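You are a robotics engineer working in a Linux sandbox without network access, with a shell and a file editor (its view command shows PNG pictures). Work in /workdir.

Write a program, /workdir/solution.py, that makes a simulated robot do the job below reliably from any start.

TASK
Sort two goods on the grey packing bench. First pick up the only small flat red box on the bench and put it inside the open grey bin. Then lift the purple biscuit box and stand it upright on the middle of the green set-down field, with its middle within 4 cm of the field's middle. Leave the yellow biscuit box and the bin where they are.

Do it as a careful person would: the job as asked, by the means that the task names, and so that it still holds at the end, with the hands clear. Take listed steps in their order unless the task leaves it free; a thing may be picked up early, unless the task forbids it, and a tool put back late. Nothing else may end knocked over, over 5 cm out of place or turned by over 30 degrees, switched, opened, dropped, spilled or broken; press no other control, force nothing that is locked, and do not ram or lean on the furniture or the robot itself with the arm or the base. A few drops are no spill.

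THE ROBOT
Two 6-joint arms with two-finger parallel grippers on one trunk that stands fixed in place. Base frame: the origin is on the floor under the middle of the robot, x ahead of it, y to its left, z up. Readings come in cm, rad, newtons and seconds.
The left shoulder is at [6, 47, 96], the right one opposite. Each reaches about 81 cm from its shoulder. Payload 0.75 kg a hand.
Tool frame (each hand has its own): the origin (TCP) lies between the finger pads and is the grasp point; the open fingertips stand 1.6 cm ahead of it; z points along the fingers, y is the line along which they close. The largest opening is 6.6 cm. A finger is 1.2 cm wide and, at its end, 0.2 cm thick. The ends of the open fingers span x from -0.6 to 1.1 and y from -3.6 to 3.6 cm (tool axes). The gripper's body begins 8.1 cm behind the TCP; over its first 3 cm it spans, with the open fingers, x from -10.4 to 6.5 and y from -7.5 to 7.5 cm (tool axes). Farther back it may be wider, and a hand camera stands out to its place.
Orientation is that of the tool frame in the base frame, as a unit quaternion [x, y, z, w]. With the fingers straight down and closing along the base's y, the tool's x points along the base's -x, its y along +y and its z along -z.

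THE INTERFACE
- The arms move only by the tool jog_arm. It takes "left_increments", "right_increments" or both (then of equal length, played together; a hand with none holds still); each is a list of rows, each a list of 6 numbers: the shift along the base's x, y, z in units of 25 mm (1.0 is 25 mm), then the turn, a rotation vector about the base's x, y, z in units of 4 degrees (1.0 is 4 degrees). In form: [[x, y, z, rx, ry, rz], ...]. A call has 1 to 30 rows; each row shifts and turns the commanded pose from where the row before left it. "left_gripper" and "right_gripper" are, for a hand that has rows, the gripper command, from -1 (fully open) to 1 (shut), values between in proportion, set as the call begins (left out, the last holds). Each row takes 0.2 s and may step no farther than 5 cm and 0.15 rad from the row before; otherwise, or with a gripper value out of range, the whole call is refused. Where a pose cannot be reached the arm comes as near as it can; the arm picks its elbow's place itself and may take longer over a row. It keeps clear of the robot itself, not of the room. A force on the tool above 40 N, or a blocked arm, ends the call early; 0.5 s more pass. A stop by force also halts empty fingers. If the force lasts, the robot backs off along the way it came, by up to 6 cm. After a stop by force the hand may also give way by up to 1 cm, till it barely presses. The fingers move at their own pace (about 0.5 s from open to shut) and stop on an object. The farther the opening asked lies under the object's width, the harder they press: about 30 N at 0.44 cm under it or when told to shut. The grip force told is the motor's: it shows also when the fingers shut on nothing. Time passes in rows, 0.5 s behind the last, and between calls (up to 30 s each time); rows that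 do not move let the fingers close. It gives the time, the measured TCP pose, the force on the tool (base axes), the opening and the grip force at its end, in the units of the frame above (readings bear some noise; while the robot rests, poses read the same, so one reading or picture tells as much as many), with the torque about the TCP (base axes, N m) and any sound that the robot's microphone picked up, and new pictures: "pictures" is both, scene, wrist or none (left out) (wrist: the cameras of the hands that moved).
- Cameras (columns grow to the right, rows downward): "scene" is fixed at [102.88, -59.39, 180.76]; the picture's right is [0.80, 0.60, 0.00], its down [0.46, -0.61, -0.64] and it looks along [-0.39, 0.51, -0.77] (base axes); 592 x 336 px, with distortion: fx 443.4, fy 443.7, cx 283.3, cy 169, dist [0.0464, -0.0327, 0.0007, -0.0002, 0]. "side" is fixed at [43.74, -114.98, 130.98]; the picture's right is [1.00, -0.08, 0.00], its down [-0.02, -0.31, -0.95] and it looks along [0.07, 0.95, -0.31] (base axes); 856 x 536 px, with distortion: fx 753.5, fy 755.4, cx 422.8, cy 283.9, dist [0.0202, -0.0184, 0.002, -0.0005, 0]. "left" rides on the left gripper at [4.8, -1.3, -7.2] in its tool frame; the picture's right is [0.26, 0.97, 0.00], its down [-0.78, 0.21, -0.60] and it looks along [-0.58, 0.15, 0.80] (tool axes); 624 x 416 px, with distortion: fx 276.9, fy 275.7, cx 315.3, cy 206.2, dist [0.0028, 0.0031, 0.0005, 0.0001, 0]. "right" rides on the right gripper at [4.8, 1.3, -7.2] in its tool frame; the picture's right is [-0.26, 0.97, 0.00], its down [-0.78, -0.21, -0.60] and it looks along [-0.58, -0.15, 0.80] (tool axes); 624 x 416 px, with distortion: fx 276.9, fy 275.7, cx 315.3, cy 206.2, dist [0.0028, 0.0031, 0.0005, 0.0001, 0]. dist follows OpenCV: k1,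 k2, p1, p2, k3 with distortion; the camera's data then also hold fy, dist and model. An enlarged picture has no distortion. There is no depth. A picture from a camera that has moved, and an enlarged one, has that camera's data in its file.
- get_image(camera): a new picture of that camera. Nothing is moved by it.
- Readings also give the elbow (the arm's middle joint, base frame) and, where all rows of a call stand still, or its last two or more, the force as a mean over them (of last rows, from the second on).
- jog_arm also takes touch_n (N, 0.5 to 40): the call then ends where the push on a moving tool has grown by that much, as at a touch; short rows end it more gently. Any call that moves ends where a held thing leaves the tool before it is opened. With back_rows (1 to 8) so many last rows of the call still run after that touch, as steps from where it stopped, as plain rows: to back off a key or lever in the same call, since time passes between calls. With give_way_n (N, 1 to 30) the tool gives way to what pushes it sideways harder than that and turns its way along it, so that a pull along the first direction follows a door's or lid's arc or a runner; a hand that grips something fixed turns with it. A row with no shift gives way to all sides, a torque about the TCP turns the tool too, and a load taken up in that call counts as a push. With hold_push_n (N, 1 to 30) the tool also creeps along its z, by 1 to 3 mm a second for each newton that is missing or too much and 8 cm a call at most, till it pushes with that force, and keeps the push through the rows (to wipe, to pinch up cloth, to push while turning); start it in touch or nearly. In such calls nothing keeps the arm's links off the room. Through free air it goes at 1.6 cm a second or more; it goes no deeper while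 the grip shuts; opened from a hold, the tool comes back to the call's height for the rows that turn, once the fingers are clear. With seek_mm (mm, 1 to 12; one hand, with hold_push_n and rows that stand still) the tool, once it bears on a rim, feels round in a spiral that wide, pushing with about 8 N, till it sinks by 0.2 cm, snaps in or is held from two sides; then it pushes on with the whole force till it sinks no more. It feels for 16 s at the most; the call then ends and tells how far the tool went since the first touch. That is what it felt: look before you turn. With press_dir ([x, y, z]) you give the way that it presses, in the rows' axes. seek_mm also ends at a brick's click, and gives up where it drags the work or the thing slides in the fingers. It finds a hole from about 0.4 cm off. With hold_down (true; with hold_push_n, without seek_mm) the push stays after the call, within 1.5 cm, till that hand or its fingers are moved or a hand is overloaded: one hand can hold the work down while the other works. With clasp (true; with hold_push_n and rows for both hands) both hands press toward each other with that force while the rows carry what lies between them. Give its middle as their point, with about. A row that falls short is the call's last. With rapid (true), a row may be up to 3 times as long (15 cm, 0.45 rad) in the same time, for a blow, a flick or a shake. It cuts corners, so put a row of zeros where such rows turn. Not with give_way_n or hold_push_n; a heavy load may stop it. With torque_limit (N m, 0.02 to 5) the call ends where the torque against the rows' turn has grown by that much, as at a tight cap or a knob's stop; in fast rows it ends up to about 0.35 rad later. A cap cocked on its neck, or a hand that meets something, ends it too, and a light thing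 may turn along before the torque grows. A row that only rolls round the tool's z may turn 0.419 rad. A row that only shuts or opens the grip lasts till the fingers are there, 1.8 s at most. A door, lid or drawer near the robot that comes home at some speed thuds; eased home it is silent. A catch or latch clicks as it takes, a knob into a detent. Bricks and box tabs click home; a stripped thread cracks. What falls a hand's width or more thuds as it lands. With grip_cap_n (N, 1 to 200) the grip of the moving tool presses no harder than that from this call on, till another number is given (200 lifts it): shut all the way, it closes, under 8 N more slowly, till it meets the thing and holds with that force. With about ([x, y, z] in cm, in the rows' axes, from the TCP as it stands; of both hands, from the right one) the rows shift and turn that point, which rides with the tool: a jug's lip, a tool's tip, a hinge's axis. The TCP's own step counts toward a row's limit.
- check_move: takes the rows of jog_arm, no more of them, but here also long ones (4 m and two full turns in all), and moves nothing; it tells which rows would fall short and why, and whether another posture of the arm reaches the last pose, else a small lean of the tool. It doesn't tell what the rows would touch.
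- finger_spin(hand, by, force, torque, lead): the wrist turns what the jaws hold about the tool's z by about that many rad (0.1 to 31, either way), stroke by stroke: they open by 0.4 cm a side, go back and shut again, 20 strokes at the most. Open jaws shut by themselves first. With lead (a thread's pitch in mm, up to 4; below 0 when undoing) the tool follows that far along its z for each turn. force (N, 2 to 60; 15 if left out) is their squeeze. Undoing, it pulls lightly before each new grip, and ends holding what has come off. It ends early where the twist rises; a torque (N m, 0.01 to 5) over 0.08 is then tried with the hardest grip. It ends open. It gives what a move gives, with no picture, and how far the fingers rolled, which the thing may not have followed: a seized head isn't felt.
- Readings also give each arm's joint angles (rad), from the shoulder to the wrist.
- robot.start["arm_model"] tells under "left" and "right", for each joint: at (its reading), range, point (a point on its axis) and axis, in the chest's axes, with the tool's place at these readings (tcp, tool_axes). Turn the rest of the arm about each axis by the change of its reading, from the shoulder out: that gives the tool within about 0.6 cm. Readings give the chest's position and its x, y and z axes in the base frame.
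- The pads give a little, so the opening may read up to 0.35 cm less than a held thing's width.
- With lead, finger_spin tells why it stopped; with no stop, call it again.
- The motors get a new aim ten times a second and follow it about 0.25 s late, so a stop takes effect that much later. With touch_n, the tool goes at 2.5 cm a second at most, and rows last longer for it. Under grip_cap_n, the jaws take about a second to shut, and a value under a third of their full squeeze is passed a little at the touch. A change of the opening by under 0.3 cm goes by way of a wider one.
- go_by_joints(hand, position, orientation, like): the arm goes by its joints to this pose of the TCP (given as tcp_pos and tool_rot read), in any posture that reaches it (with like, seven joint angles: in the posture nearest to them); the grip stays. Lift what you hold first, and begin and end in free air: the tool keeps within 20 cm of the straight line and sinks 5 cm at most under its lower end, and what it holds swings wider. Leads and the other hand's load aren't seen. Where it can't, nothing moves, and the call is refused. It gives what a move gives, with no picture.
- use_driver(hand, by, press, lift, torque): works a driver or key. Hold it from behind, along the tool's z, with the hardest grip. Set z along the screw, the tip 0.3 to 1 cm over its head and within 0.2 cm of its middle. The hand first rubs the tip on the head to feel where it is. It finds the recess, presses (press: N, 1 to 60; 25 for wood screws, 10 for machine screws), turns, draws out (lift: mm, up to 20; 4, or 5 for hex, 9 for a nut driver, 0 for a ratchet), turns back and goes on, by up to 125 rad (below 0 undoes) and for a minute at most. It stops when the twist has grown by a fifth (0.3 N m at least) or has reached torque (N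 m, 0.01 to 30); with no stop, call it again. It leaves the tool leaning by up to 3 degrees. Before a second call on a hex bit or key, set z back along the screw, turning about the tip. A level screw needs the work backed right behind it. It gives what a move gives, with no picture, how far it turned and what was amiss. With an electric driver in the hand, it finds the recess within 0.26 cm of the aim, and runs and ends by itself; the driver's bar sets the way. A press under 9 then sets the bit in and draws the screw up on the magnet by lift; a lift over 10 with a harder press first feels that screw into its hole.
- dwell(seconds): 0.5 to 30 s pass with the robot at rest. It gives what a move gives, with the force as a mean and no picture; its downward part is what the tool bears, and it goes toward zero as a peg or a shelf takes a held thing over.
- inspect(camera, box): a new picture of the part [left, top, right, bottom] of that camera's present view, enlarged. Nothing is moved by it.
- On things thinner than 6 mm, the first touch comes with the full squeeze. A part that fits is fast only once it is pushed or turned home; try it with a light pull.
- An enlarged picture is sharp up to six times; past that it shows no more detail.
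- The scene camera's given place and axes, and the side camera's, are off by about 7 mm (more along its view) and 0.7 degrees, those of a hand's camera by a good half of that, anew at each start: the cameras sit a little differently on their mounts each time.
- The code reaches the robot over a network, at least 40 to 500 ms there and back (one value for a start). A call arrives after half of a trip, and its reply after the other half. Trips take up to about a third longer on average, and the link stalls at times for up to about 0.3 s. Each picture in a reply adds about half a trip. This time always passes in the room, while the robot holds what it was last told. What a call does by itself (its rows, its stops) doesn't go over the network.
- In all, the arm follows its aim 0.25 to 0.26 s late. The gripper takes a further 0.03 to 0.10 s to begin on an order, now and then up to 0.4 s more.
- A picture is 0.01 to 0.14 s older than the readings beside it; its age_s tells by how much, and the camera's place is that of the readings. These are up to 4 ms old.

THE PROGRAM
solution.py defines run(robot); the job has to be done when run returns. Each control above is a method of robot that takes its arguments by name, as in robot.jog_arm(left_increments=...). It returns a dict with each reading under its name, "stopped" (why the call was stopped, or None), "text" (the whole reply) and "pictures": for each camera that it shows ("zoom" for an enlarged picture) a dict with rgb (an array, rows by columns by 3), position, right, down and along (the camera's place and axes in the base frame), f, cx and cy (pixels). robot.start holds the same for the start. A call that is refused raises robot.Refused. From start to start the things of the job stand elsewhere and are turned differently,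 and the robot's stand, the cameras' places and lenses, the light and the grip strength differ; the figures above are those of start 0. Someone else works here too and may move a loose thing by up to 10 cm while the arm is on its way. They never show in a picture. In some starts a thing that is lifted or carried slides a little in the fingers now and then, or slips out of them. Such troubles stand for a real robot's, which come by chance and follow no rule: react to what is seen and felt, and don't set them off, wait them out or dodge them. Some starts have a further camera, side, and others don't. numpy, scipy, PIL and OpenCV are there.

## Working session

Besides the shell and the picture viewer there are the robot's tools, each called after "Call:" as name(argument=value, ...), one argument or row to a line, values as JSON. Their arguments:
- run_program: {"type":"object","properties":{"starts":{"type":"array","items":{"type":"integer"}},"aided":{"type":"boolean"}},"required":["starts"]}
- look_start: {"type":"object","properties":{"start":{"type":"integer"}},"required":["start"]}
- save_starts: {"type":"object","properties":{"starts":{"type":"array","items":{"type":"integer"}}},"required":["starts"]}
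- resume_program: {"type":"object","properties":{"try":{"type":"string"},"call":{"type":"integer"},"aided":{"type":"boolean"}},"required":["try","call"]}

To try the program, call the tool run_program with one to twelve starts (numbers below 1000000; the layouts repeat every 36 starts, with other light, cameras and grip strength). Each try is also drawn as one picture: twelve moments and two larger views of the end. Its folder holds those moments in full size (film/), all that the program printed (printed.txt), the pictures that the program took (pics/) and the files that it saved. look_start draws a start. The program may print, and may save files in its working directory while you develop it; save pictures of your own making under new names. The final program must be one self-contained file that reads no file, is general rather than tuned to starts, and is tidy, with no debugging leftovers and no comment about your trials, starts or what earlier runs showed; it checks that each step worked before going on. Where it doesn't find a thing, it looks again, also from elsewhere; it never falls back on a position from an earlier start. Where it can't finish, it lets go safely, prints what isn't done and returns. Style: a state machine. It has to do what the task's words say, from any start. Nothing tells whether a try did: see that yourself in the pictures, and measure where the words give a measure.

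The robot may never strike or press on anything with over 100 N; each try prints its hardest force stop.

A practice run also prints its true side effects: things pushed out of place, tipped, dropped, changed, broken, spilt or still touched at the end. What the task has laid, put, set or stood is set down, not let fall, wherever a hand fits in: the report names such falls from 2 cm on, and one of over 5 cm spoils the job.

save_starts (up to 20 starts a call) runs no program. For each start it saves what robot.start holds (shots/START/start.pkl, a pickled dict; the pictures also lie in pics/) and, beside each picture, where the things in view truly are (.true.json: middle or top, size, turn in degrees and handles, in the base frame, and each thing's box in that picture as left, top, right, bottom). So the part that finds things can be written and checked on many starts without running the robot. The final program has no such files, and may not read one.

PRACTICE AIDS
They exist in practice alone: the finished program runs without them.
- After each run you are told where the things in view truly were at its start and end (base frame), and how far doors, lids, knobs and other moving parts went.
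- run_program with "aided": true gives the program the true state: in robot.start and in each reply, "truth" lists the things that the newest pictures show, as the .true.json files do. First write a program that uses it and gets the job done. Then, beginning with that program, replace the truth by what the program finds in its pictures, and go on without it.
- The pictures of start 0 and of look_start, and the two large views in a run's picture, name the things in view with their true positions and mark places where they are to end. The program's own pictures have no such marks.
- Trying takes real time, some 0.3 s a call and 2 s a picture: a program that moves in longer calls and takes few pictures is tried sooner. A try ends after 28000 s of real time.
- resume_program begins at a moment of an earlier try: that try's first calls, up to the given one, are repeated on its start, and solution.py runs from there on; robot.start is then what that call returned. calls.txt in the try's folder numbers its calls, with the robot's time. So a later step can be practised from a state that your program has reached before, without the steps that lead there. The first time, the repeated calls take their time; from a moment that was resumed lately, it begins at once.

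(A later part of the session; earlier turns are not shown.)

View /tmp/m0.png

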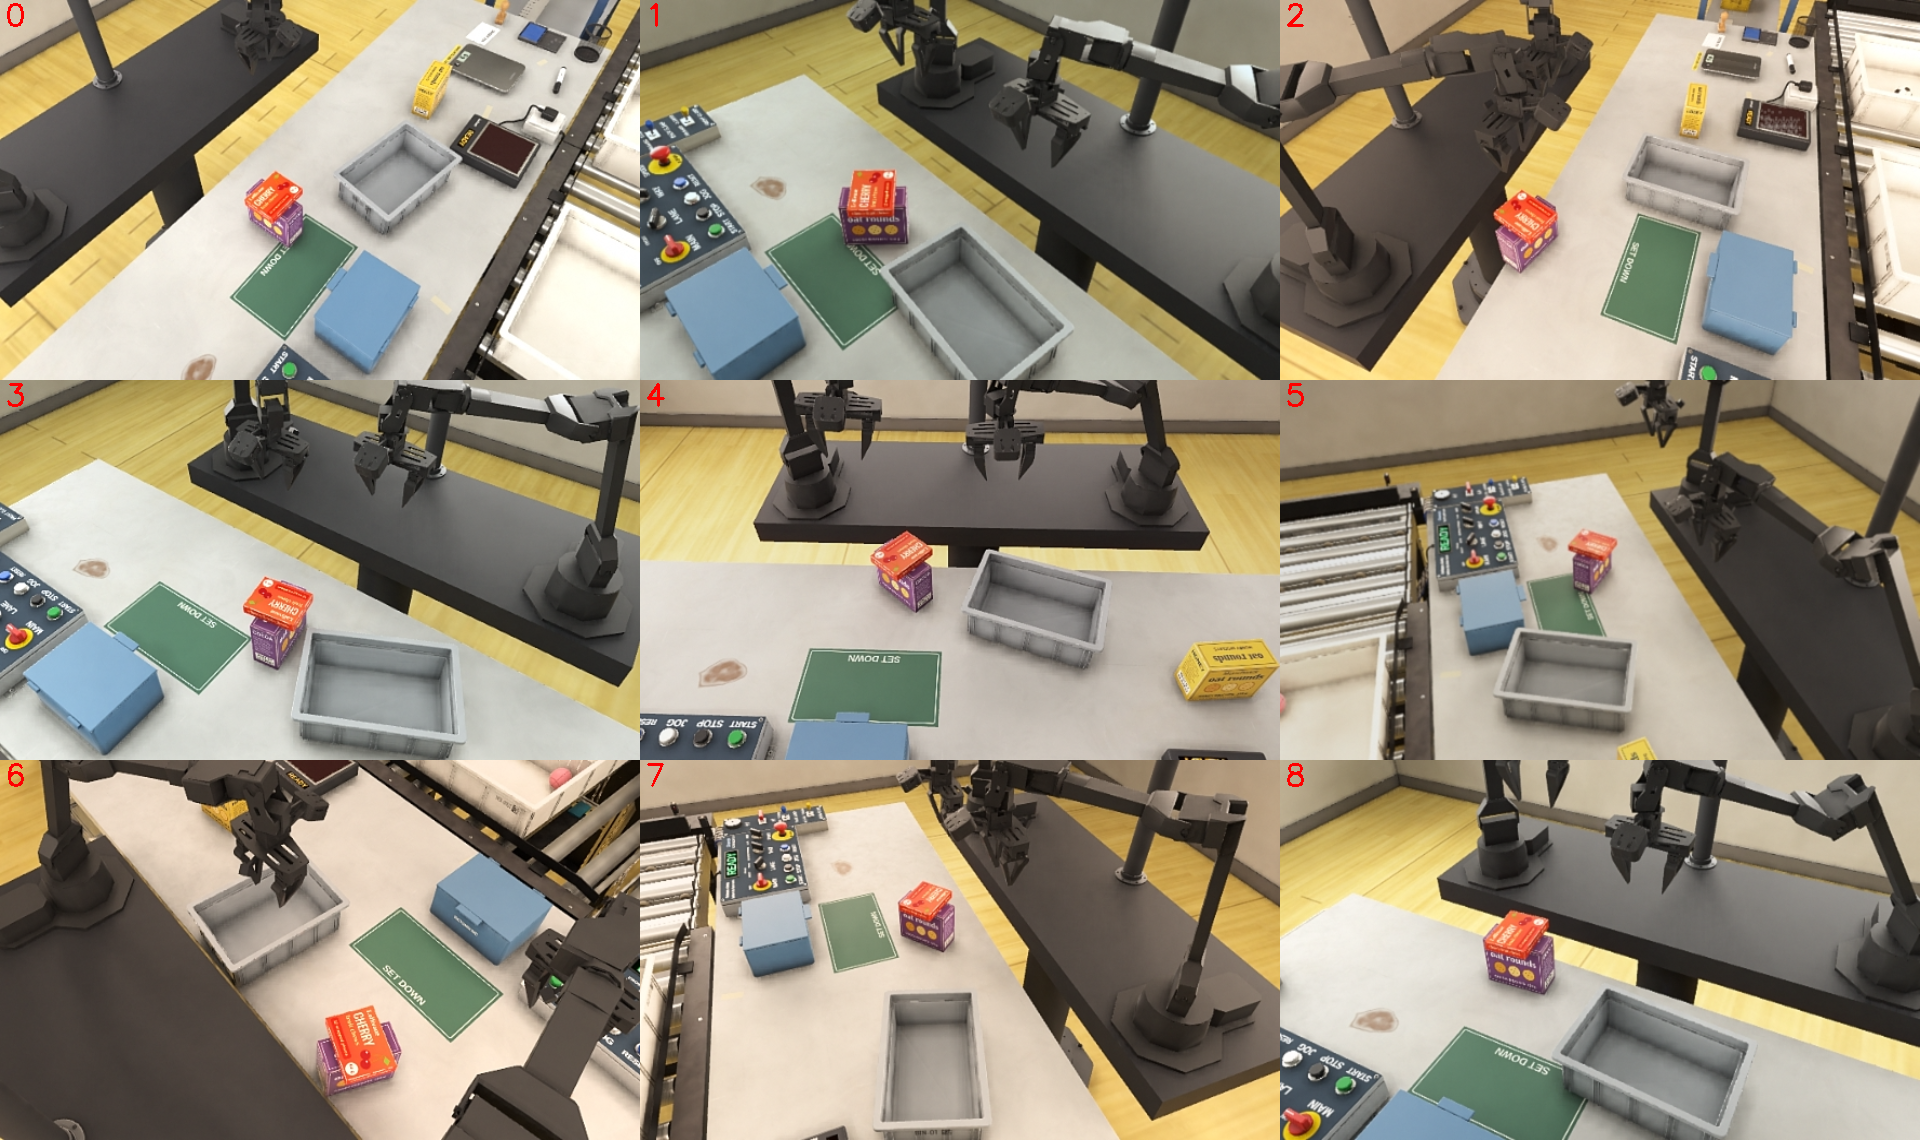

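View /tmp/m1.png

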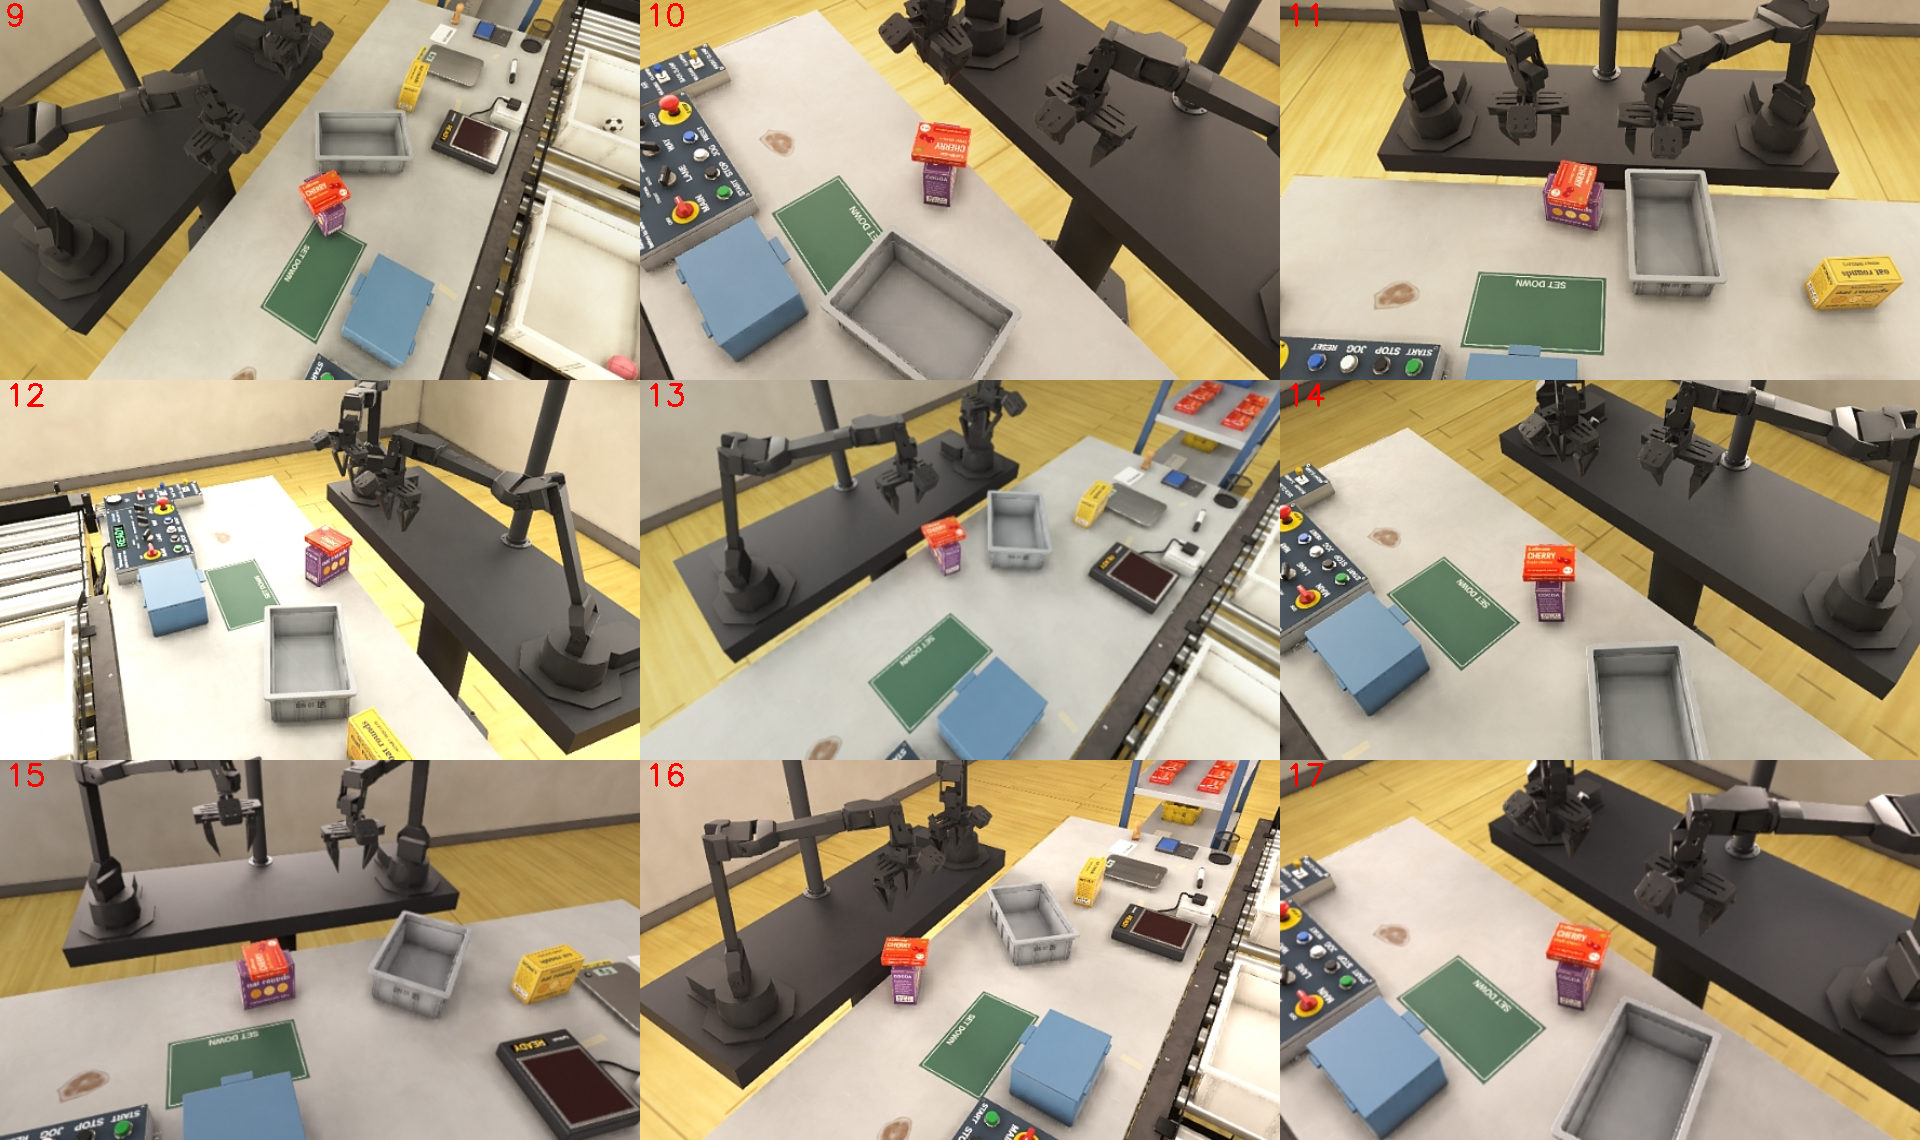

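View /tmp/m2.png

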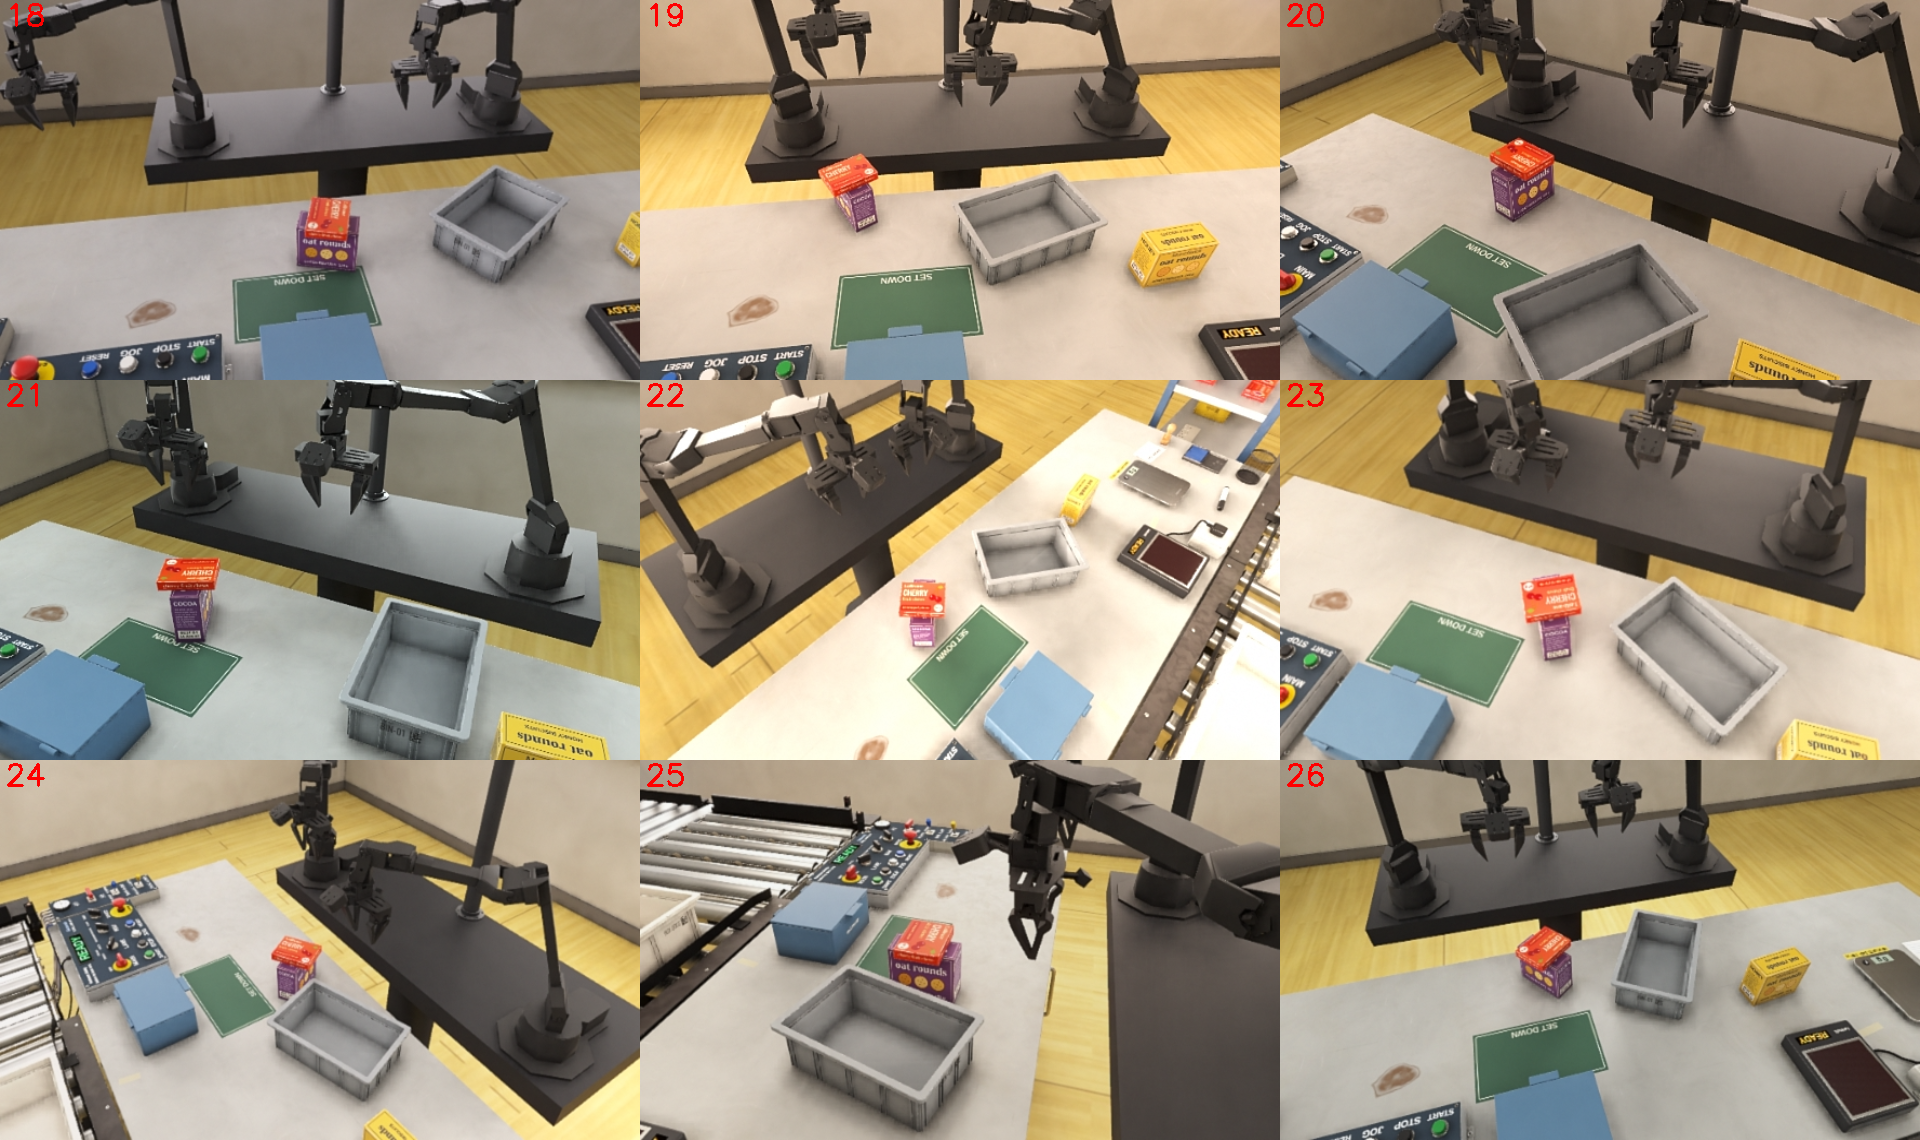

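View /tmp/m3.png

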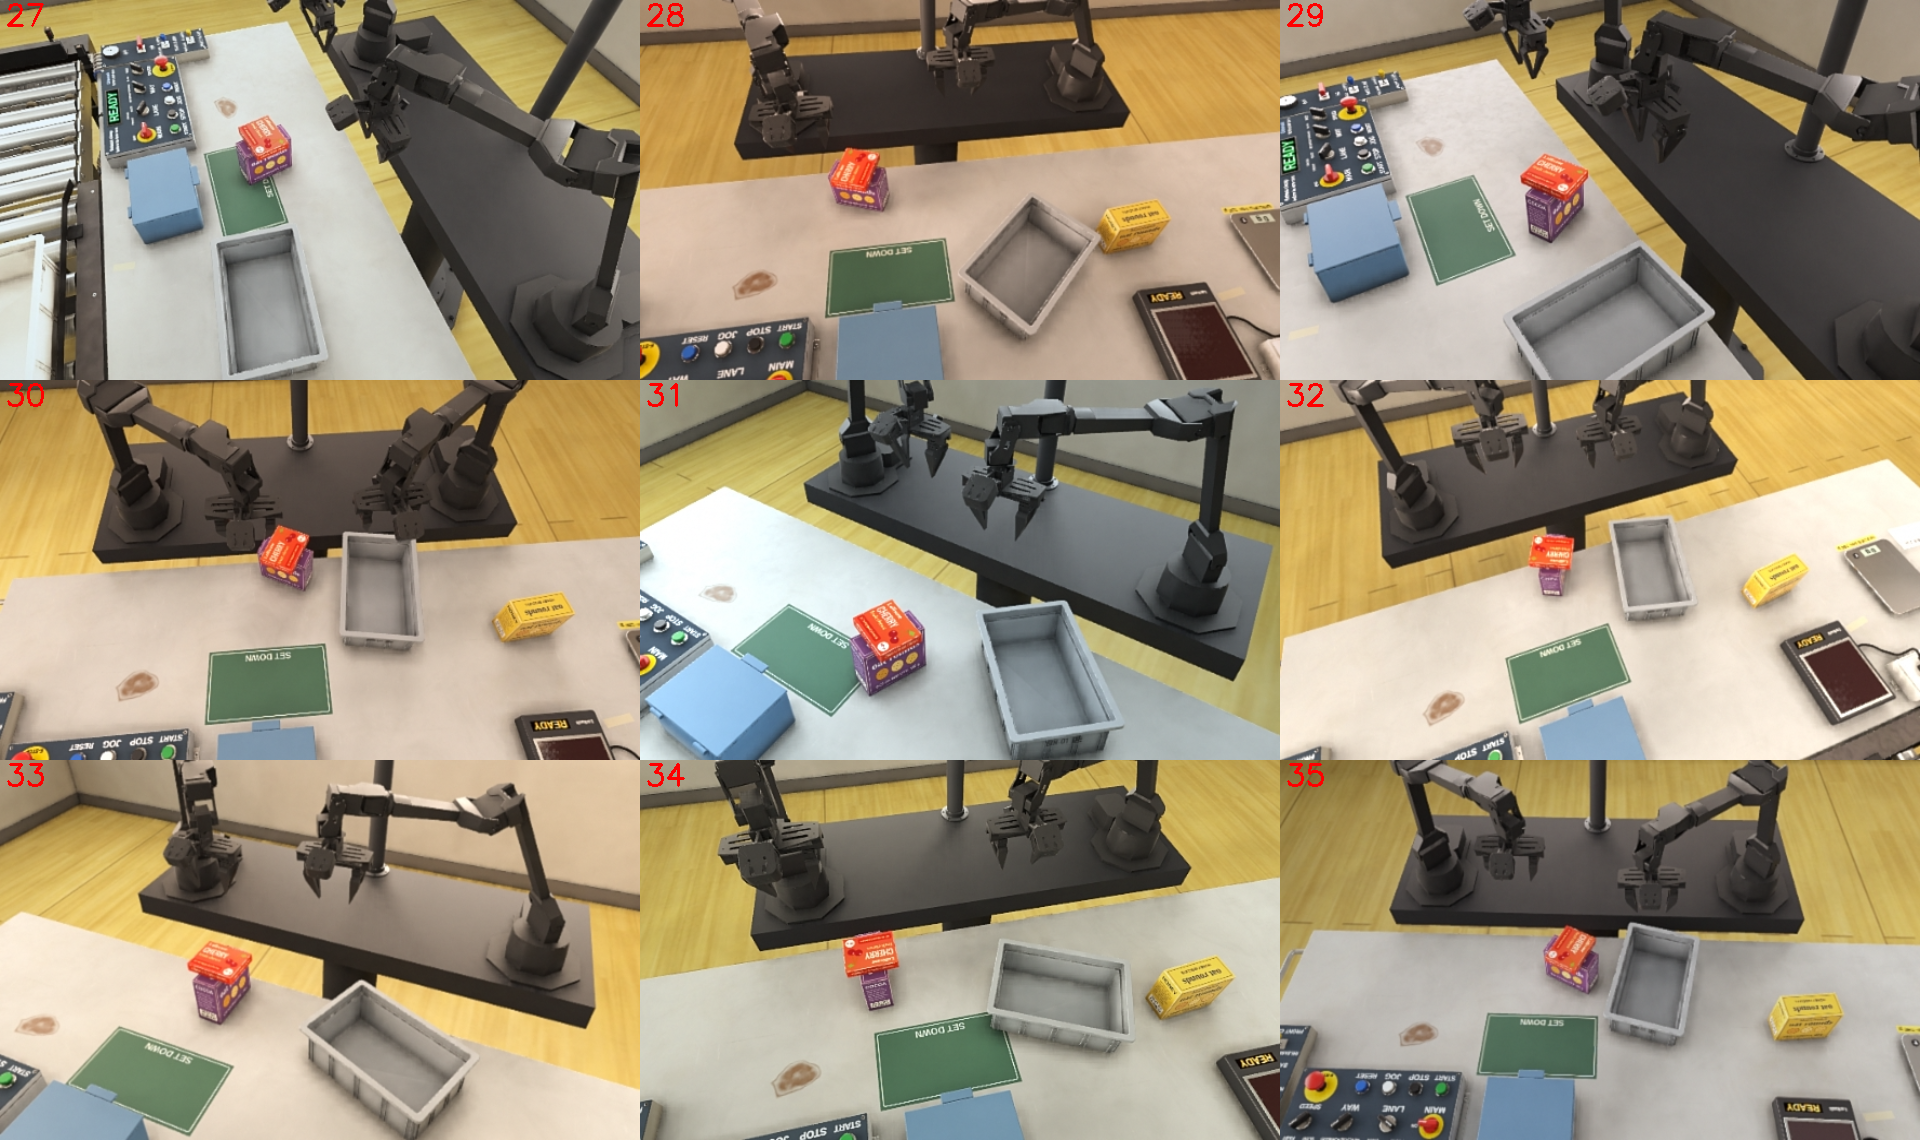

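```bash
cd /workdir; mkdir -p dev; cat > solution.py <<'E'
import numpy as np, pickle, time
from scipy.spatial.transform import Rotation as Ro
def run(robot):
    log=[]
    def show(tag,r):
        print(tag,r['time'],r['right_tcp_pos'],r['right_tool_rot'],r['right_ft_force'],r['right_opening'],r['stopped']); log.append((tag,r))
    r=robot.jog_arm(right_increments=[[0]*6]*2); show('still',r); print(r['text']); print(r.keys())
    r=robot.jog_arm(right_increments=[[0]*6]*2); show('still',r)
    r=robot.jog_arm(right_increments=[[0]*6]*2); show('still',r)
    c=robot.check_move(right_increments=[[40,0,0,0,0,0]]); print(c)
    r=robot.go_by_joints(hand='right',position=[45,-45,100],orientation=[0,1,0,0]); show('gbj',r); print(r['text'])
    for k in range(2):
        r=robot.jog_arm(right_increments=[[0]*6]*2); show('still',r)
    for k in range(5):
        r=robot.jog_arm(right_increments=[[0,0.08,0,0,0,0]]); show('y+2mm',r)
    for k in range(5):
        r=robot.jog_arm(right_increments=[[0,-0.08,0,0,0,0]]); show('y-2mm',r)
    for k in range(5):
        r=robot.jog_arm(right_increments=[[0,0,0.08,0,0,0]]); show('z+2mm',r)
    for k in range(5):
        r=robot.jog_arm(right_increments=[[0,0,-0.08,0,0,0]]); show('z-2mm',r)
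    r=robot.jog_arm(right_increments=[[0,0,0.5,0,0,0]]*4); show('z+5',r)
    r=robot.inspect(camera='side',box=[270,120,700,536]); show('zoom',r) if 'time' in r and 'right_tcp_pos' in r else print(r.keys(),r['text'])
    log.append(('z1',r))
    r=robot.jog_arm(right_increments=[[0,0,0,0,0,1.5]]*15); show('rot90',r)
    r=robot.inspect(camera='side',box=[270,120,700,536]); log.append(('z2',r))
    r=robot.get_image(camera='right'); log.append(('w',r)); print(r.keys(), r['text'])
    r=robot.jog_arm(right_increments=[[0]*6]*2,right_gripper=0,pictures='wrist'); show('half',r)
    r=robot.jog_arm(right_increments=[[0]*6]*2,right_gripper=1,pictures='wrist'); show('shut',r)
    pickle.dump(log,open('log.pkl','wb'))
E
```

```text
(no output)
```

Call:
run_program(
  starts=[0],
  aided=true,
)

```text
start 0: the program ran to its end; ended at 35 s after 34 calls; force stops 0; side effects: none; picture: runs/003_start0/film.png
truly, at the start (base frame, cm): small red box middle [52.2, -5.9, 88.5], turned 88.0 degrees; grey order bin middle [70.7, 23.5, 81.2], turned 169.0 degrees; biscuit box middle [52.2, -5.9, 82.0], turned -2.0 degrees; green set-down field top [64.5, -13.0, 76.5], turned -90.0 degrees; front clamp lever middle [68.3, -76.0, 84.1], turned to -25.0 degrees (shut -25.0, open 25.0)
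truly, at the end (base frame, cm): small red box middle [52.2, -5.9, 88.5], turned 88.0 degrees; grey order bin middle [70.7, 23.5, 81.2], turned 169.0 degrees; biscuit box middle [52.2, -5.9, 82.0], turned -2.0 degrees; green set-down field top [64.5, -13.0, 76.5], turned -90.0 degrees; jog button middle [79.0, -46.2, 82.9], slid to -0.0 (shut 0.0, open 0.5); stop button middle [79.0, -40.0, 82.9], slid to -0.0 (shut 0.0, open 0.5); reset button middle [79.0, -52.4, 82.9], slid to -0.0 (shut 0.0, open 0.5); start button middle [79.0, -33.8, 82.9], slid to -0.0 (shut 0.0, open 0.5); emergency stop knob middle [79.0, -62.2, 84.8], slid to 0.0 (shut 0.0, open 1.3)
truly, parts that move: front clamp lever turns from -25 (shut) to 25 (open) degrees: -25 at the start, -25 to -25 on the way, -25 at the end; jog button slides from 0 (shut) to 5 (open) mm: -0 at the start, -0 to -0 on the way, -0 at the end; stop button slides from 0 (shut) to 5 (open) mm: -0 at the start, -0 to -0 on the way, -0 at the end; reset button slides from 0 (shut) to 5 (open) mm: -0 at the start, -0 to -0 on the way, -0 at the end; start button slides from 0 (shut) to 5 (open) mm: -0 at the start, -0 to -0 on the way, -0 at the end; emergency stop knob slides from 0 (shut) to 13 (open) mm: 0 at the start, 0 to 0 on the way, 0 at the end
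, -0.3, 5.4] 6.6 None
still 7.6 [44.93, -45.09, 99.86] [-0.003, 1.0, -0.002, -0.005] [0.3, -1.7, 5.1] 6.6 None
y+2mm 8.5 [44.93, -44.94, 99.84] [-0.002, 1.0, -0.002, -0.005] [0.8, -0.6, 4.9] 6.6 None
y+2mm 9.4 [44.89, -44.8, 99.83] [-0.002, 1.0, -0.002, -0.005] [-2.2, -0.6, 3.5] 6.6 None
y+2mm 10.3 [44.86, -44.54, 99.79] [-0.002, 1.0, -0.002, -0.005] [-2.8, -1.3, 2.5] 6.6 None
y+2mm 11.2 [44.88, -44.34, 99.78] [-0.002, 1.0, -0.002, -0.006] [-2.6, -1.1, 3.8] 6.6 None
y+2mm 12.2 [44.85, -44.12, 99.79] [-0.002, 1.0, -0.002, -0.006] [-2.5, -0.3, 2.3] 6.6 None
y-2mm 13.1 [44.85, -44.11, 99.78] [-0.002, 1.0, -0.002, -0.006] [-1.6, -0.2, 3.1] 6.6 None
y-2mm 14.0 [44.85, -44.32, 99.73] [-0.002, 1.0, -0.002, -0.006] [-5.8, -0.5, 0.8] 6.6 None
y-2mm 14.9 [44.88, -44.55, 99.73] [-0.002, 1.0, -0.002, -0.006] [-4.2, 1.4, 1.2] 6.6 None
y-2mm 15.8 [44.9, -44.72, 99.73] [-0.002, 1.0, -0.002, -0.007] [-1.6, 0.1, 3.0] 6.6 None
y-2mm 16.7 [44.89, -44.92, 99.69] [-0.002, 1.0, -0.002, -0.007] [-2.4, 0.6, 1.9] 6.6 None
z+2mm 17.7 [44.89, -44.93, 99.68] [-0.002, 1.0, -0.002, -0.007] [-2.0, 0.5, -0.1] 6.6 None
z+2mm 18.6 [44.78, -44.97, 99.71] [-0.002, 1.0, -0.002, -0.009] [-12.9, 0.4, -5.5] 6.6 None
z+2mm 19.5 [44.78, -44.94, 99.85] [-0.002, 1.0, -0.002, -0.01] [-14.0, -0.5, -7.6] 6.6 None
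z+2mm 20.4 [44.75, -44.98, 99.98] [-0.001, 1.0, -0.002, -0.011] [-13.3, -0.8, -7.5] 6.6 None
z+2mm 21.3 [44.77, -44.95, 100.14] [-0.001, 1.0, -0.002, -0.012] [-12.3, 0.3, -6.8] 6.6 None
z-2mm 22.2 [44.79, -44.95, 100.16] [-0.001, 1.0, -0.002, -0.012] [-5.8, 0.3, 1.0] 6.6 None
z-2mm 23.2 [44.89, -44.96, 100.18] [-0.001, 1.0, -0.002, -0.009] [-0.4, 0.5, 2.8] 6.6 None
z-2mm 24.1 [44.97, -44.97, 100.15] [-0.001, 1.0, -0.002, -0.008] [4.0, 1.0, 4.8] 6.6 None
z-2mm 25.0 [45.02, -44.96, 100.0] [-0.002, 1.0, -0.001, -0.006] [5.8, 1.0, 7.3] 6.6 None
z-2mm 25.9 [44.99, -44.98, 99.8] [-0.002, 1.0, -0.001, -0.006] [4.3, 0.3, 6.8] 6.6 None
z+5 27.4 [44.94, -44.96, 103.67] [-0.001, 1.0, -0.002, -0.018] [-7.0, 0.1, -8.3] 6.6 None
dict_keys(['stopped', 'text', '1.30 times; it has an f, cx and cy of its own', 'truth', 'pictures']) 1.30 times; it has an f, cx and cy of its own
rot90 31.5 [44.99, -44.99, 103.84] [-0.706, 0.708, 0.01, -0.013] [1.4, 0.7, -3.2] 6.6 None
dict_keys(['stopped', 'text', 'taken', 'truth', 'pictures']) taken
half 33.4 [44.99, -44.98, 103.87] [-0.706, 0.708, 0.009, -0.013] [3.9, 0.6, 1.1] 3.27 None
shut 34.9 [44.99, -44.98, 103.88] [-0.706, 0.708, 0.009, -0.013] [4.1, 0.1, 0.0] 0.01 None
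```

```bash
cd /workdir/runs/003_start0; ls . pics film; head -c 3000 printed.txt; head -8 calls.txt; python3 -c "
import cv2,glob,numpy as np
fs=sorted(glob.glob('pics/*zoom*.png'))
print(fs)
ims=[cv2.imread(f) for f in fs]
im=np.hstack(ims); im=(255*(im/255.)**0.6).astype('uint8')
cv2.imwrite('/tmp/a.png',im)
fs=sorted(glob.glob('pics/*right*.png'))[-3:]
cv2.imwrite('/tmp/b.png',np.hstack([cv2.imread(f) for f in fs]))
"
```

```text
.:
calls.txt
film
film.png
log.pkl
pics
printed.txt
solution.py

film:
00_0s.png
01_5s.png
02_5s.png
03_11s.png
04_17s.png
05_17s.png
06_22s.png
07_22s.png
08_28s.png
09_34s.png
10_34s.png
11_35s.png

pics:
000_left.json
000_left.png
000_right.json
000_right.png
000_scene.json
000_scene.png
000_side.json
000_side.png
034_zoom.json
034_zoom.png
036_zoom.json
036_zoom.png
037_right.json
037_right.png
038_right.json
038_right.png
040_right.json
040_right.png
still 1.1 [32.48, -71.91, 103.28] [0.0, 1.0, 0.012, -0.014] [0.9, -1.4, 1.6] 6.6 None
time: 1.1
left_tcp_pos: [31.97, 15.31, 104.6]
left_tool_rot: [0.001, 1.0, 0.005, -0.003]
left_ft_force: [-3.4, 3.5, -3.9]
left_mean force: [-3.14, 3.76, -3.85]
left_wrist_torque: [-0.29, -0.22, -0.02]
left_opening: 6.6
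left_grip_force: 0.0
left_joint angles: [0.885, 0.18, 0.0, 1.388, -0.002, 1.588, 0.881]
left_elbow: [13.42, 37.99, 124.45]
right_tcp_pos: [32.48, -71.91, 103.28]
right_tool_rot: [0.0, 1.0, 0.012, -0.014]
right_ft_force: [0.9, -1.4, 1.6]
right_mean force: [1.25, -1.79, 1.21]
right_wrist_torque: [0.04, -0.09, 0.05]
right_opening: 6.6
right_grip_force: 0.1
right_joint angles: [-0.752, 0.042, 0.0, 1.611, -0.002, 1.525, -0.752]
right_elbow: [11.38, -51.76, 125.75]
right joints allow a turn about the tool's z of: [3.665, -2.269]
chest position: [-0.01, -0.01, 96.01]
chest axes: [[1.0, 0.0, 0.0], [0.0, 1.0, 0.0], [0.0, 0.0, 1.0]]
dict_keys(['stopped', 'text', 'time', 'left_tcp_pos', 'left_tool_rot', 'left_ft_force', 'left_mean force', 'left_wrist_torque', 'left_opening', 'left_grip_force', 'left_joint angles', 'left_elbow', 'right_tcp_pos', 'right_tool_rot', 'right_ft_force', 'right_mean force', 'right_wrist_torque', 'right_opening', 'right_grip_force', 'right_joint angles', 'right_elbow', "right joints allow a turn about the tool's z of", 'chest position', 'chest axes', 'truth', 'pictures'])
still 2.2 [32.48, -71.91, 103.28] [0.0, 1.0, 0.012, -0.015] [1.6, -2.0, 1.1] 6.6 None
still 3.3 [32.48, -71.9, 103.27] [0.0, 1.0, 0.012, -0.015] [0.4, -0.9, 1.5] 6.6 None
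{'stopped': None, 'text': 'right hand would fall short: row 1 (row 1: the arm is stretched; short by 79.2 cm and 0.0 rad; no clear posture reaches the last pose from here)', 'right hand would fall short': 'row 1 (row 1: the arm is stretched; short by 79.2 cm and 0.0 rad; no clear posture reaches the last pose from here)', 'truth': [{'name': 'small red box', 'centre': [52.2, -5.9, 88.5], 'size': [11.5, 9.0, 2.0], 'yaw': 88.0, 'tilt': 0, 'foot_top_z': [87.5, 89.5]}, {'name': 'grey order bin', 'centre': [70.7, 23.5, 81.2], 'size': [20.0, 30.0, 9.5], 'yaw': 169.0, 'tilt': 0, 'foot_top_z': [76.5, 86.0]}, {'name': 'biscuit box', 'centre': [52.2, -5.9, 82.0], 'size': [13.7, 6.0, 11.0], 'yaw': -2.0, 'tilt': 0, 'foot_top_z': [76.5, 87.5]}, {'name': 'green set-down field', 'top': [64.5, -13.0, 76.5], 'size': [28.0, 16.0], 'yaw': -90.0}, {'name': 'front clamp lever', 'centre': [68.3, -76.0, 84.1], 'handles': [[68.3, -75.8, 84.5]], 'moves': 'turns', 'axis': [1.0, 0.0, 0.0], 'pivot': [68.3, -77.5, 80.8], 'now': -25.0, 'shut_open': [-25.0, 25.0]}], 'pictures': {}}
gbj 5.3 [44.96, -45.17, 99.92] [-0.003, 1.0, -0.002, -0.004] [1.4, -0.5, 6.5] 6.6 None
time: 5.3
left_tcp_pos: [31.98, 15.3, 104.63]
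left_tool_rot: [0.001, 1.0, 0.005, -0.003]
left_ft_force: [-2.5, 3.7, -2.7]
left_wrist_torque: [-0.24, -0.19, -0.02]
left_opening: 6.6
left_grip_force: 0.1
left_joint angles: [0.885, 0.18, 0.0, 1.386, -0.002, 1.588, 0.8811 1.1 s jog_arm
2 2.2 s jog_arm
3 3.3 s jog_arm
4 3.5 s check_move
5 5.3 s go_by_joints
6 6.4 s jog_arm
7 7.6 s jog_arm
8 8.5 s jog_arm
['pics/034_zoom.png', 'pics/036_zoom.png']
```

View /tmp/a.png

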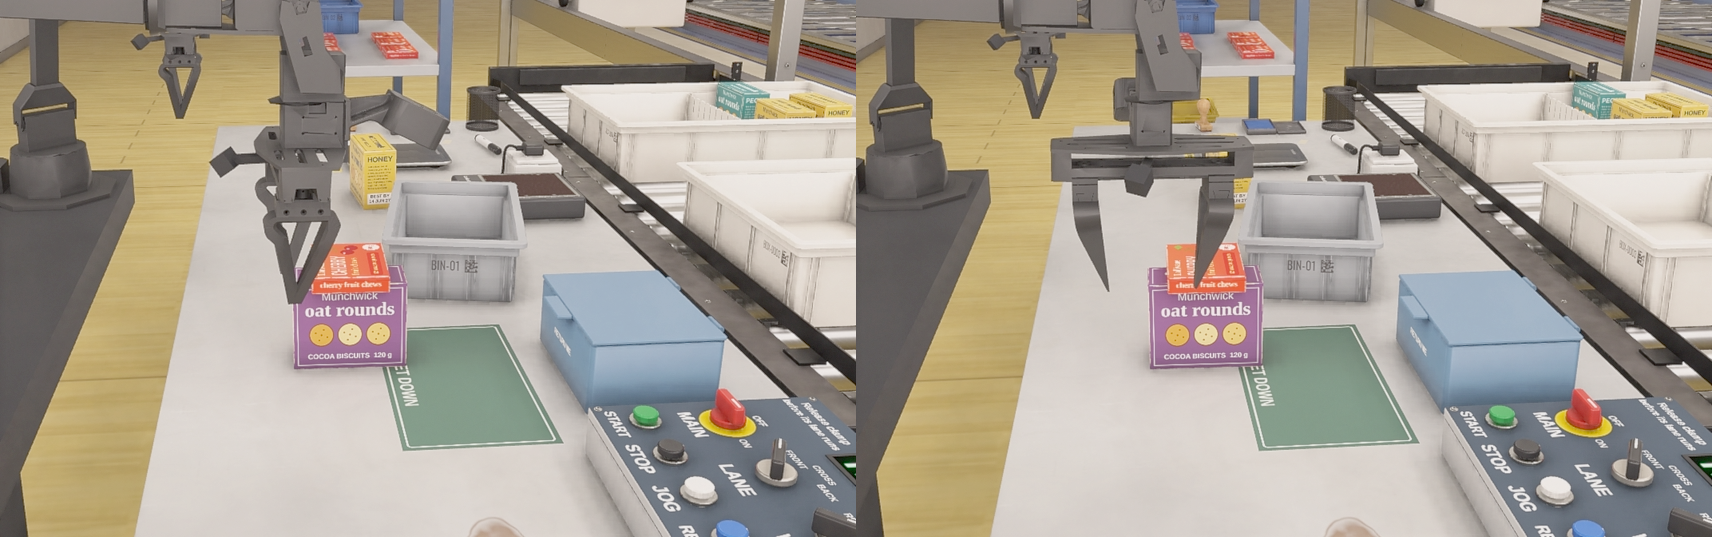

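View /tmp/b.png

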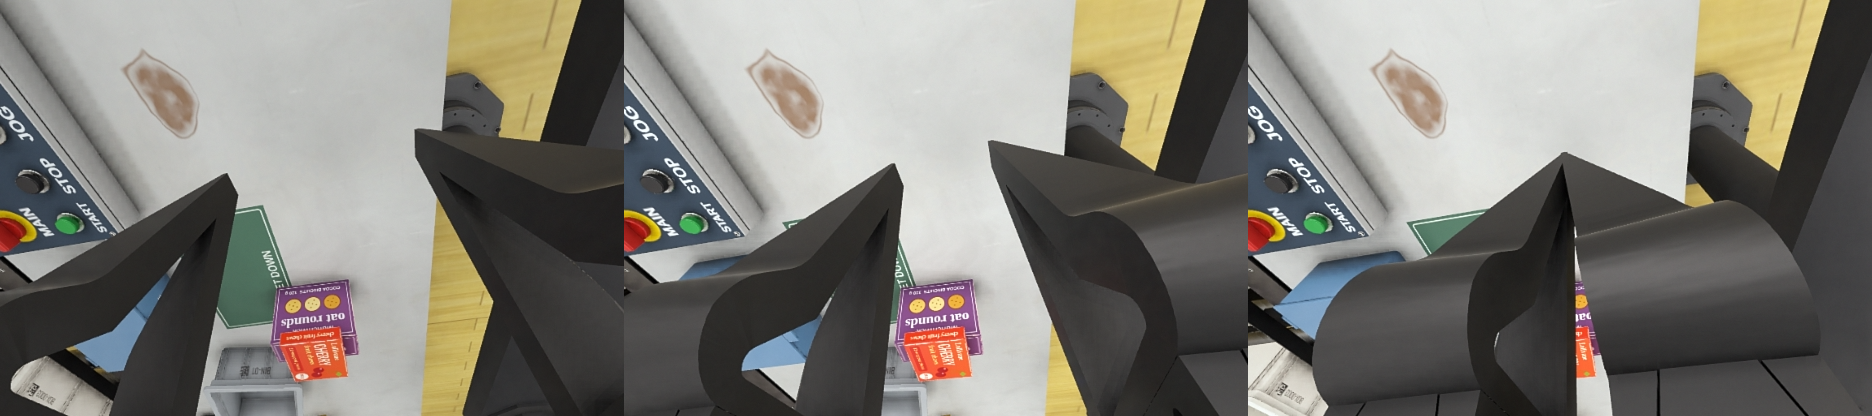

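```bash
cd /workdir; cat > dev/k.py <<'E'
import numpy as np, pickle, time
from scipy.spatial.transform import Rotation as Ro
SH={'left':np.array([6,47,96.]),'right':np.array([6,-47,96.])}
UP,FORE,HAND=np.hypot(30,5.955),30.0,20.0
UA=np.arctan2(5.955,30)
LO=np.array([-3.054,-1.815,0.035,-3.054,-1.8326,-3.054]);HI=np.array([3.054,1.2217,3.106,3.054,2.199,3.054])
def rx(a): c,s=np.cos(a),np.sin(a); return np.array([[1,0,0],[0,c,-s],[0,s,c]])
def ry(a): c,s=np.cos(a),np.sin(a); return np.array([[c,0,s],[0,1,0],[-s,0,c]])
def rz(a): c,s=np.cos(a),np.sin(a); return np.array([[c,-s,0],[s,c,0],[0,0,1]])
T0=np.array([[0,0,1],[0,1,0],[-1,0,0.]])
def sg(h): return np.array([-1,1,1,-1,1,-1.]) if h=='left' else np.ones(6)
def fk(h,q):
    R=rz(q[0])@ry(q[1]); e=SH[h]+R@[5.955,0,30]
    R=R@ry(q[2]-np.pi/2); w=e+R[:,0]*FORE
    R=R@rx(q[3])@ry(q[4])@rx(q[5])
    return w+R[:,0]*HAND,R@T0,e,w
def ik(h,p,R):
    w=p-R[:,2]*HAND-SH[h]; r=np.hypot(w[0],w[1]); d=np.linalg.norm(w)
    c=(UP**2+FORE**2-d*d)/(2*UP*FORE)
    if abs(c)>=1: return []
    q0=np.arctan2(w[1],w[0]); q2=np.pi-np.arccos(c)+UA
    q1=np.arctan2(r,w[2])-np.arccos((UP**2+d*d-FORE**2)/(2*UP*d))-UA
    M=(rz(q0)@ry(q1+q2-np.pi/2)).T@R@T0.T
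    out=[]
    for s in (1,-1):
        q=np.array([q0,q1,q2,np.arctan2(s*M[1,0],-s*M[2,0]),s*np.arccos(np.clip(M[0,0],-1,1)),np.arctan2(s*M[0,1],s*M[0,2])])
        if (q>LO).all() and (q<HI).all(): out.append(q)
    return out
def qread(h,r): return np.delete(np.array(r[h+'_joint angles']),2)*sg(h)
def like(h,q): return np.insert(q*sg(h),2,0).tolist()
def pose(h,r): return np.array(r[h+'_tcp_pos']),Ro.from_quat(r[h+'_tool_rot']).as_matrix()
def tool(z,y):
    z=np.array(z,float);z/=np.linalg.norm(z);y=np.array(y,float);y-=z*(y@z);y/=np.linalg.norm(y);return np.c_[np.cross(y,z),y,z]
class Dev:
    def __init__(s,robot): s.robot=robot; s.r=robot.start; s.log=[]
    def rec(s,tag,h,r):
        s.r=r; s.log.append((tag,h,r))
        p,R=pose(h,r)
        print(tag,r['time'],p,'z',R[:,2].round(3),'y',R[:,1].round(3),'F',r[h+'_ft_force'],'o',r[h+'_opening'],r[h+'_grip_force'],r['stopped'] or '')
        return r
    def truth(s,n): return [t for t in s.r['truth'] if n in t['name']][0]
    def gbj(s,tag,h,p,R,q=None):
        kw={} if q is None else dict(like=like(h,q))
        return s.rec(tag,h,s.robot.go_by_joints(hand=h,position=list(map(float,p)),orientation=Ro.from_matrix(R).as_quat().tolist(),**kw))
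    def rel(s,tag,h,d,rv=(0,0,0),step=2.,grip=None,**kw):
        d=np.array(d,float);rv=np.array(rv,float)
        n=int(min(30,max(1,np.ceil(np.linalg.norm(d)/step),np.ceil(np.linalg.norm(rv)/0.1))))
        kw[h+'_increments']=[list(np.r_[d/n/2.5,np.degrees(rv)/n/4])]*n
        if grip is not None: kw[h+'_gripper']=grip
        return s.rec(tag,h,s.robot.jog_arm(**kw))
    def to(s,tag,h,p,R,**kw):
        p0,R0=pose(h,s.r)
        return s.rel(tag,h,p-p0,Ro.from_matrix(R@R0.T).as_rotvec(),**kw)
    def zoom(s,cam,p,half):
        c=s.robot.start['pictures'][cam]; v=np.array(p)-c['position']; z=v@c['along']
        u=c['cx']+c['f']*(v@c['right'])/z; w=c['cy']+c['f']*(v@c['down'])/z; k=c['f']*half/z
        H,W=c['rgb'].shape[:2]
        r=s.robot.inspect(camera=cam,box=[int(max(0,u-k)),int(max(0,w-k)),int(min(W,u+k)),int(min(H,w+k))]); s.log.append(('zoom',cam,r)); return r
    def save(s): pickle.dump(s.log,open('log.pkl','wb'))
E
cat > dev/t1.py <<'E'
import sys; sys.path.insert(0,'/workdir/dev')
from k import *
for i in (0,5,13):
    s=pickle.load(open(f'shots/{i}/start.pkl','rb'))
    for h in ('left','right'):
        q=qread(h,s); p,R,e,w=fk(h,q); p0,R0=pose(h,s)
        print((p-p0).round(2),np.degrees(Ro.from_matrix(R@R0.T).as_rotvec()).round(2),[(x-q).round(3) for x in ik(h,p0,R0)][0])
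E
python3 dev/t1.py
cat dev/k.py - > solution.py <<'E'
def run(robot):
    d=Dev(robot)
    try: go(d,robot)
    finally: d.save()
def go(d,robot):
    h='right'
    d.gbj('a',h,[45,-55,100],tool([0,0,-1],[0,1,0])); d.zoom('side',[45,-55,109],13)
    d.gbj('a',h,[45,-55,100],tool([0,0,-1],[1,0,0])); d.zoom('side',[45,-55,109],13)
    d.gbj('a',h,[25,-72,104],tool([0,0,-1],[0,1,0]))
    h='left'
    red=[t for t in robot.start['truth'] if 'red' in t['name']][0]; c=np.array(red['centre']); a=np.radians(red['yaw']-180)
    z=np.array([np.cos(a),np.sin(a),0]); R=tool(z,[0,0,1])
    g=c-z*(5.75-0.6)
    print([q.round(2) for q in ik(h,g,R)])
    d.gbj('hi',h,g-8*z+[0,0,14],R,ik(h,g,R)[0])
    d.to('pre',h,g-8*z+[0,0,5],R,pictures='wrist')
    d.to('pre2',h,g-8*z+[0,0,0.3],R)
    d.to('pre2',h,g-4*z+[0,0,0.3],R,pictures='wrist'); d.zoom('scene',g,13)
    d.to('in',h,g+[0,0,0.3],R,step=0.7,pictures='wrist'); d.zoom('scene',g,13)
    d.rel('shut',h,[0,0,0],grip=1,pictures='wrist'); print(d.r['truth'][0]);d.zoom('scene',g,13)
    d.rel('lift',h,[0,0,6],step=1,pictures='wrist'); print(d.r['truth'][0]);d.zoom('scene',g,13)
    d.rel('lift',h,[0,0,14],step=2)
    d.rel('turn',h,[0,0,0],rv=np.cross([0,0,1],z)*1.1,pictures='both');print(d.r['truth'][0])
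E
```

```text
[-0.01  0.03 -0.06] [ 0.09  0.17 -0.11] [-0.001 -0.001 -0.     0.001 -0.002 -0.003]
[ 0.05  0.03 -0.02] [-0.03 -0.    0.12] [-0.002 -0.    -0.     0.     0.001  0.   ]
[-0.02  0.04  0.02] [-0.02 -0.06  0.06] [ 0.     0.003 -0.005 -0.001  0.002  0.001]
[-0.    0.02 -0.03] [0.06 0.04 0.11] [ 0.     0.    -0.001 -0.001  0.001  0.002]
[-0.03 -0.   -0.  ] [ 0.01  0.09 -0.03] [ 0.    -0.     0.     0.001 -0.001 -0.   ]
[-0.03  0.   -0.02] [ 0.01  0.21 -0.05] [ 0.001 -0.001  0.001 -0.003 -0.002 -0.   ]
```

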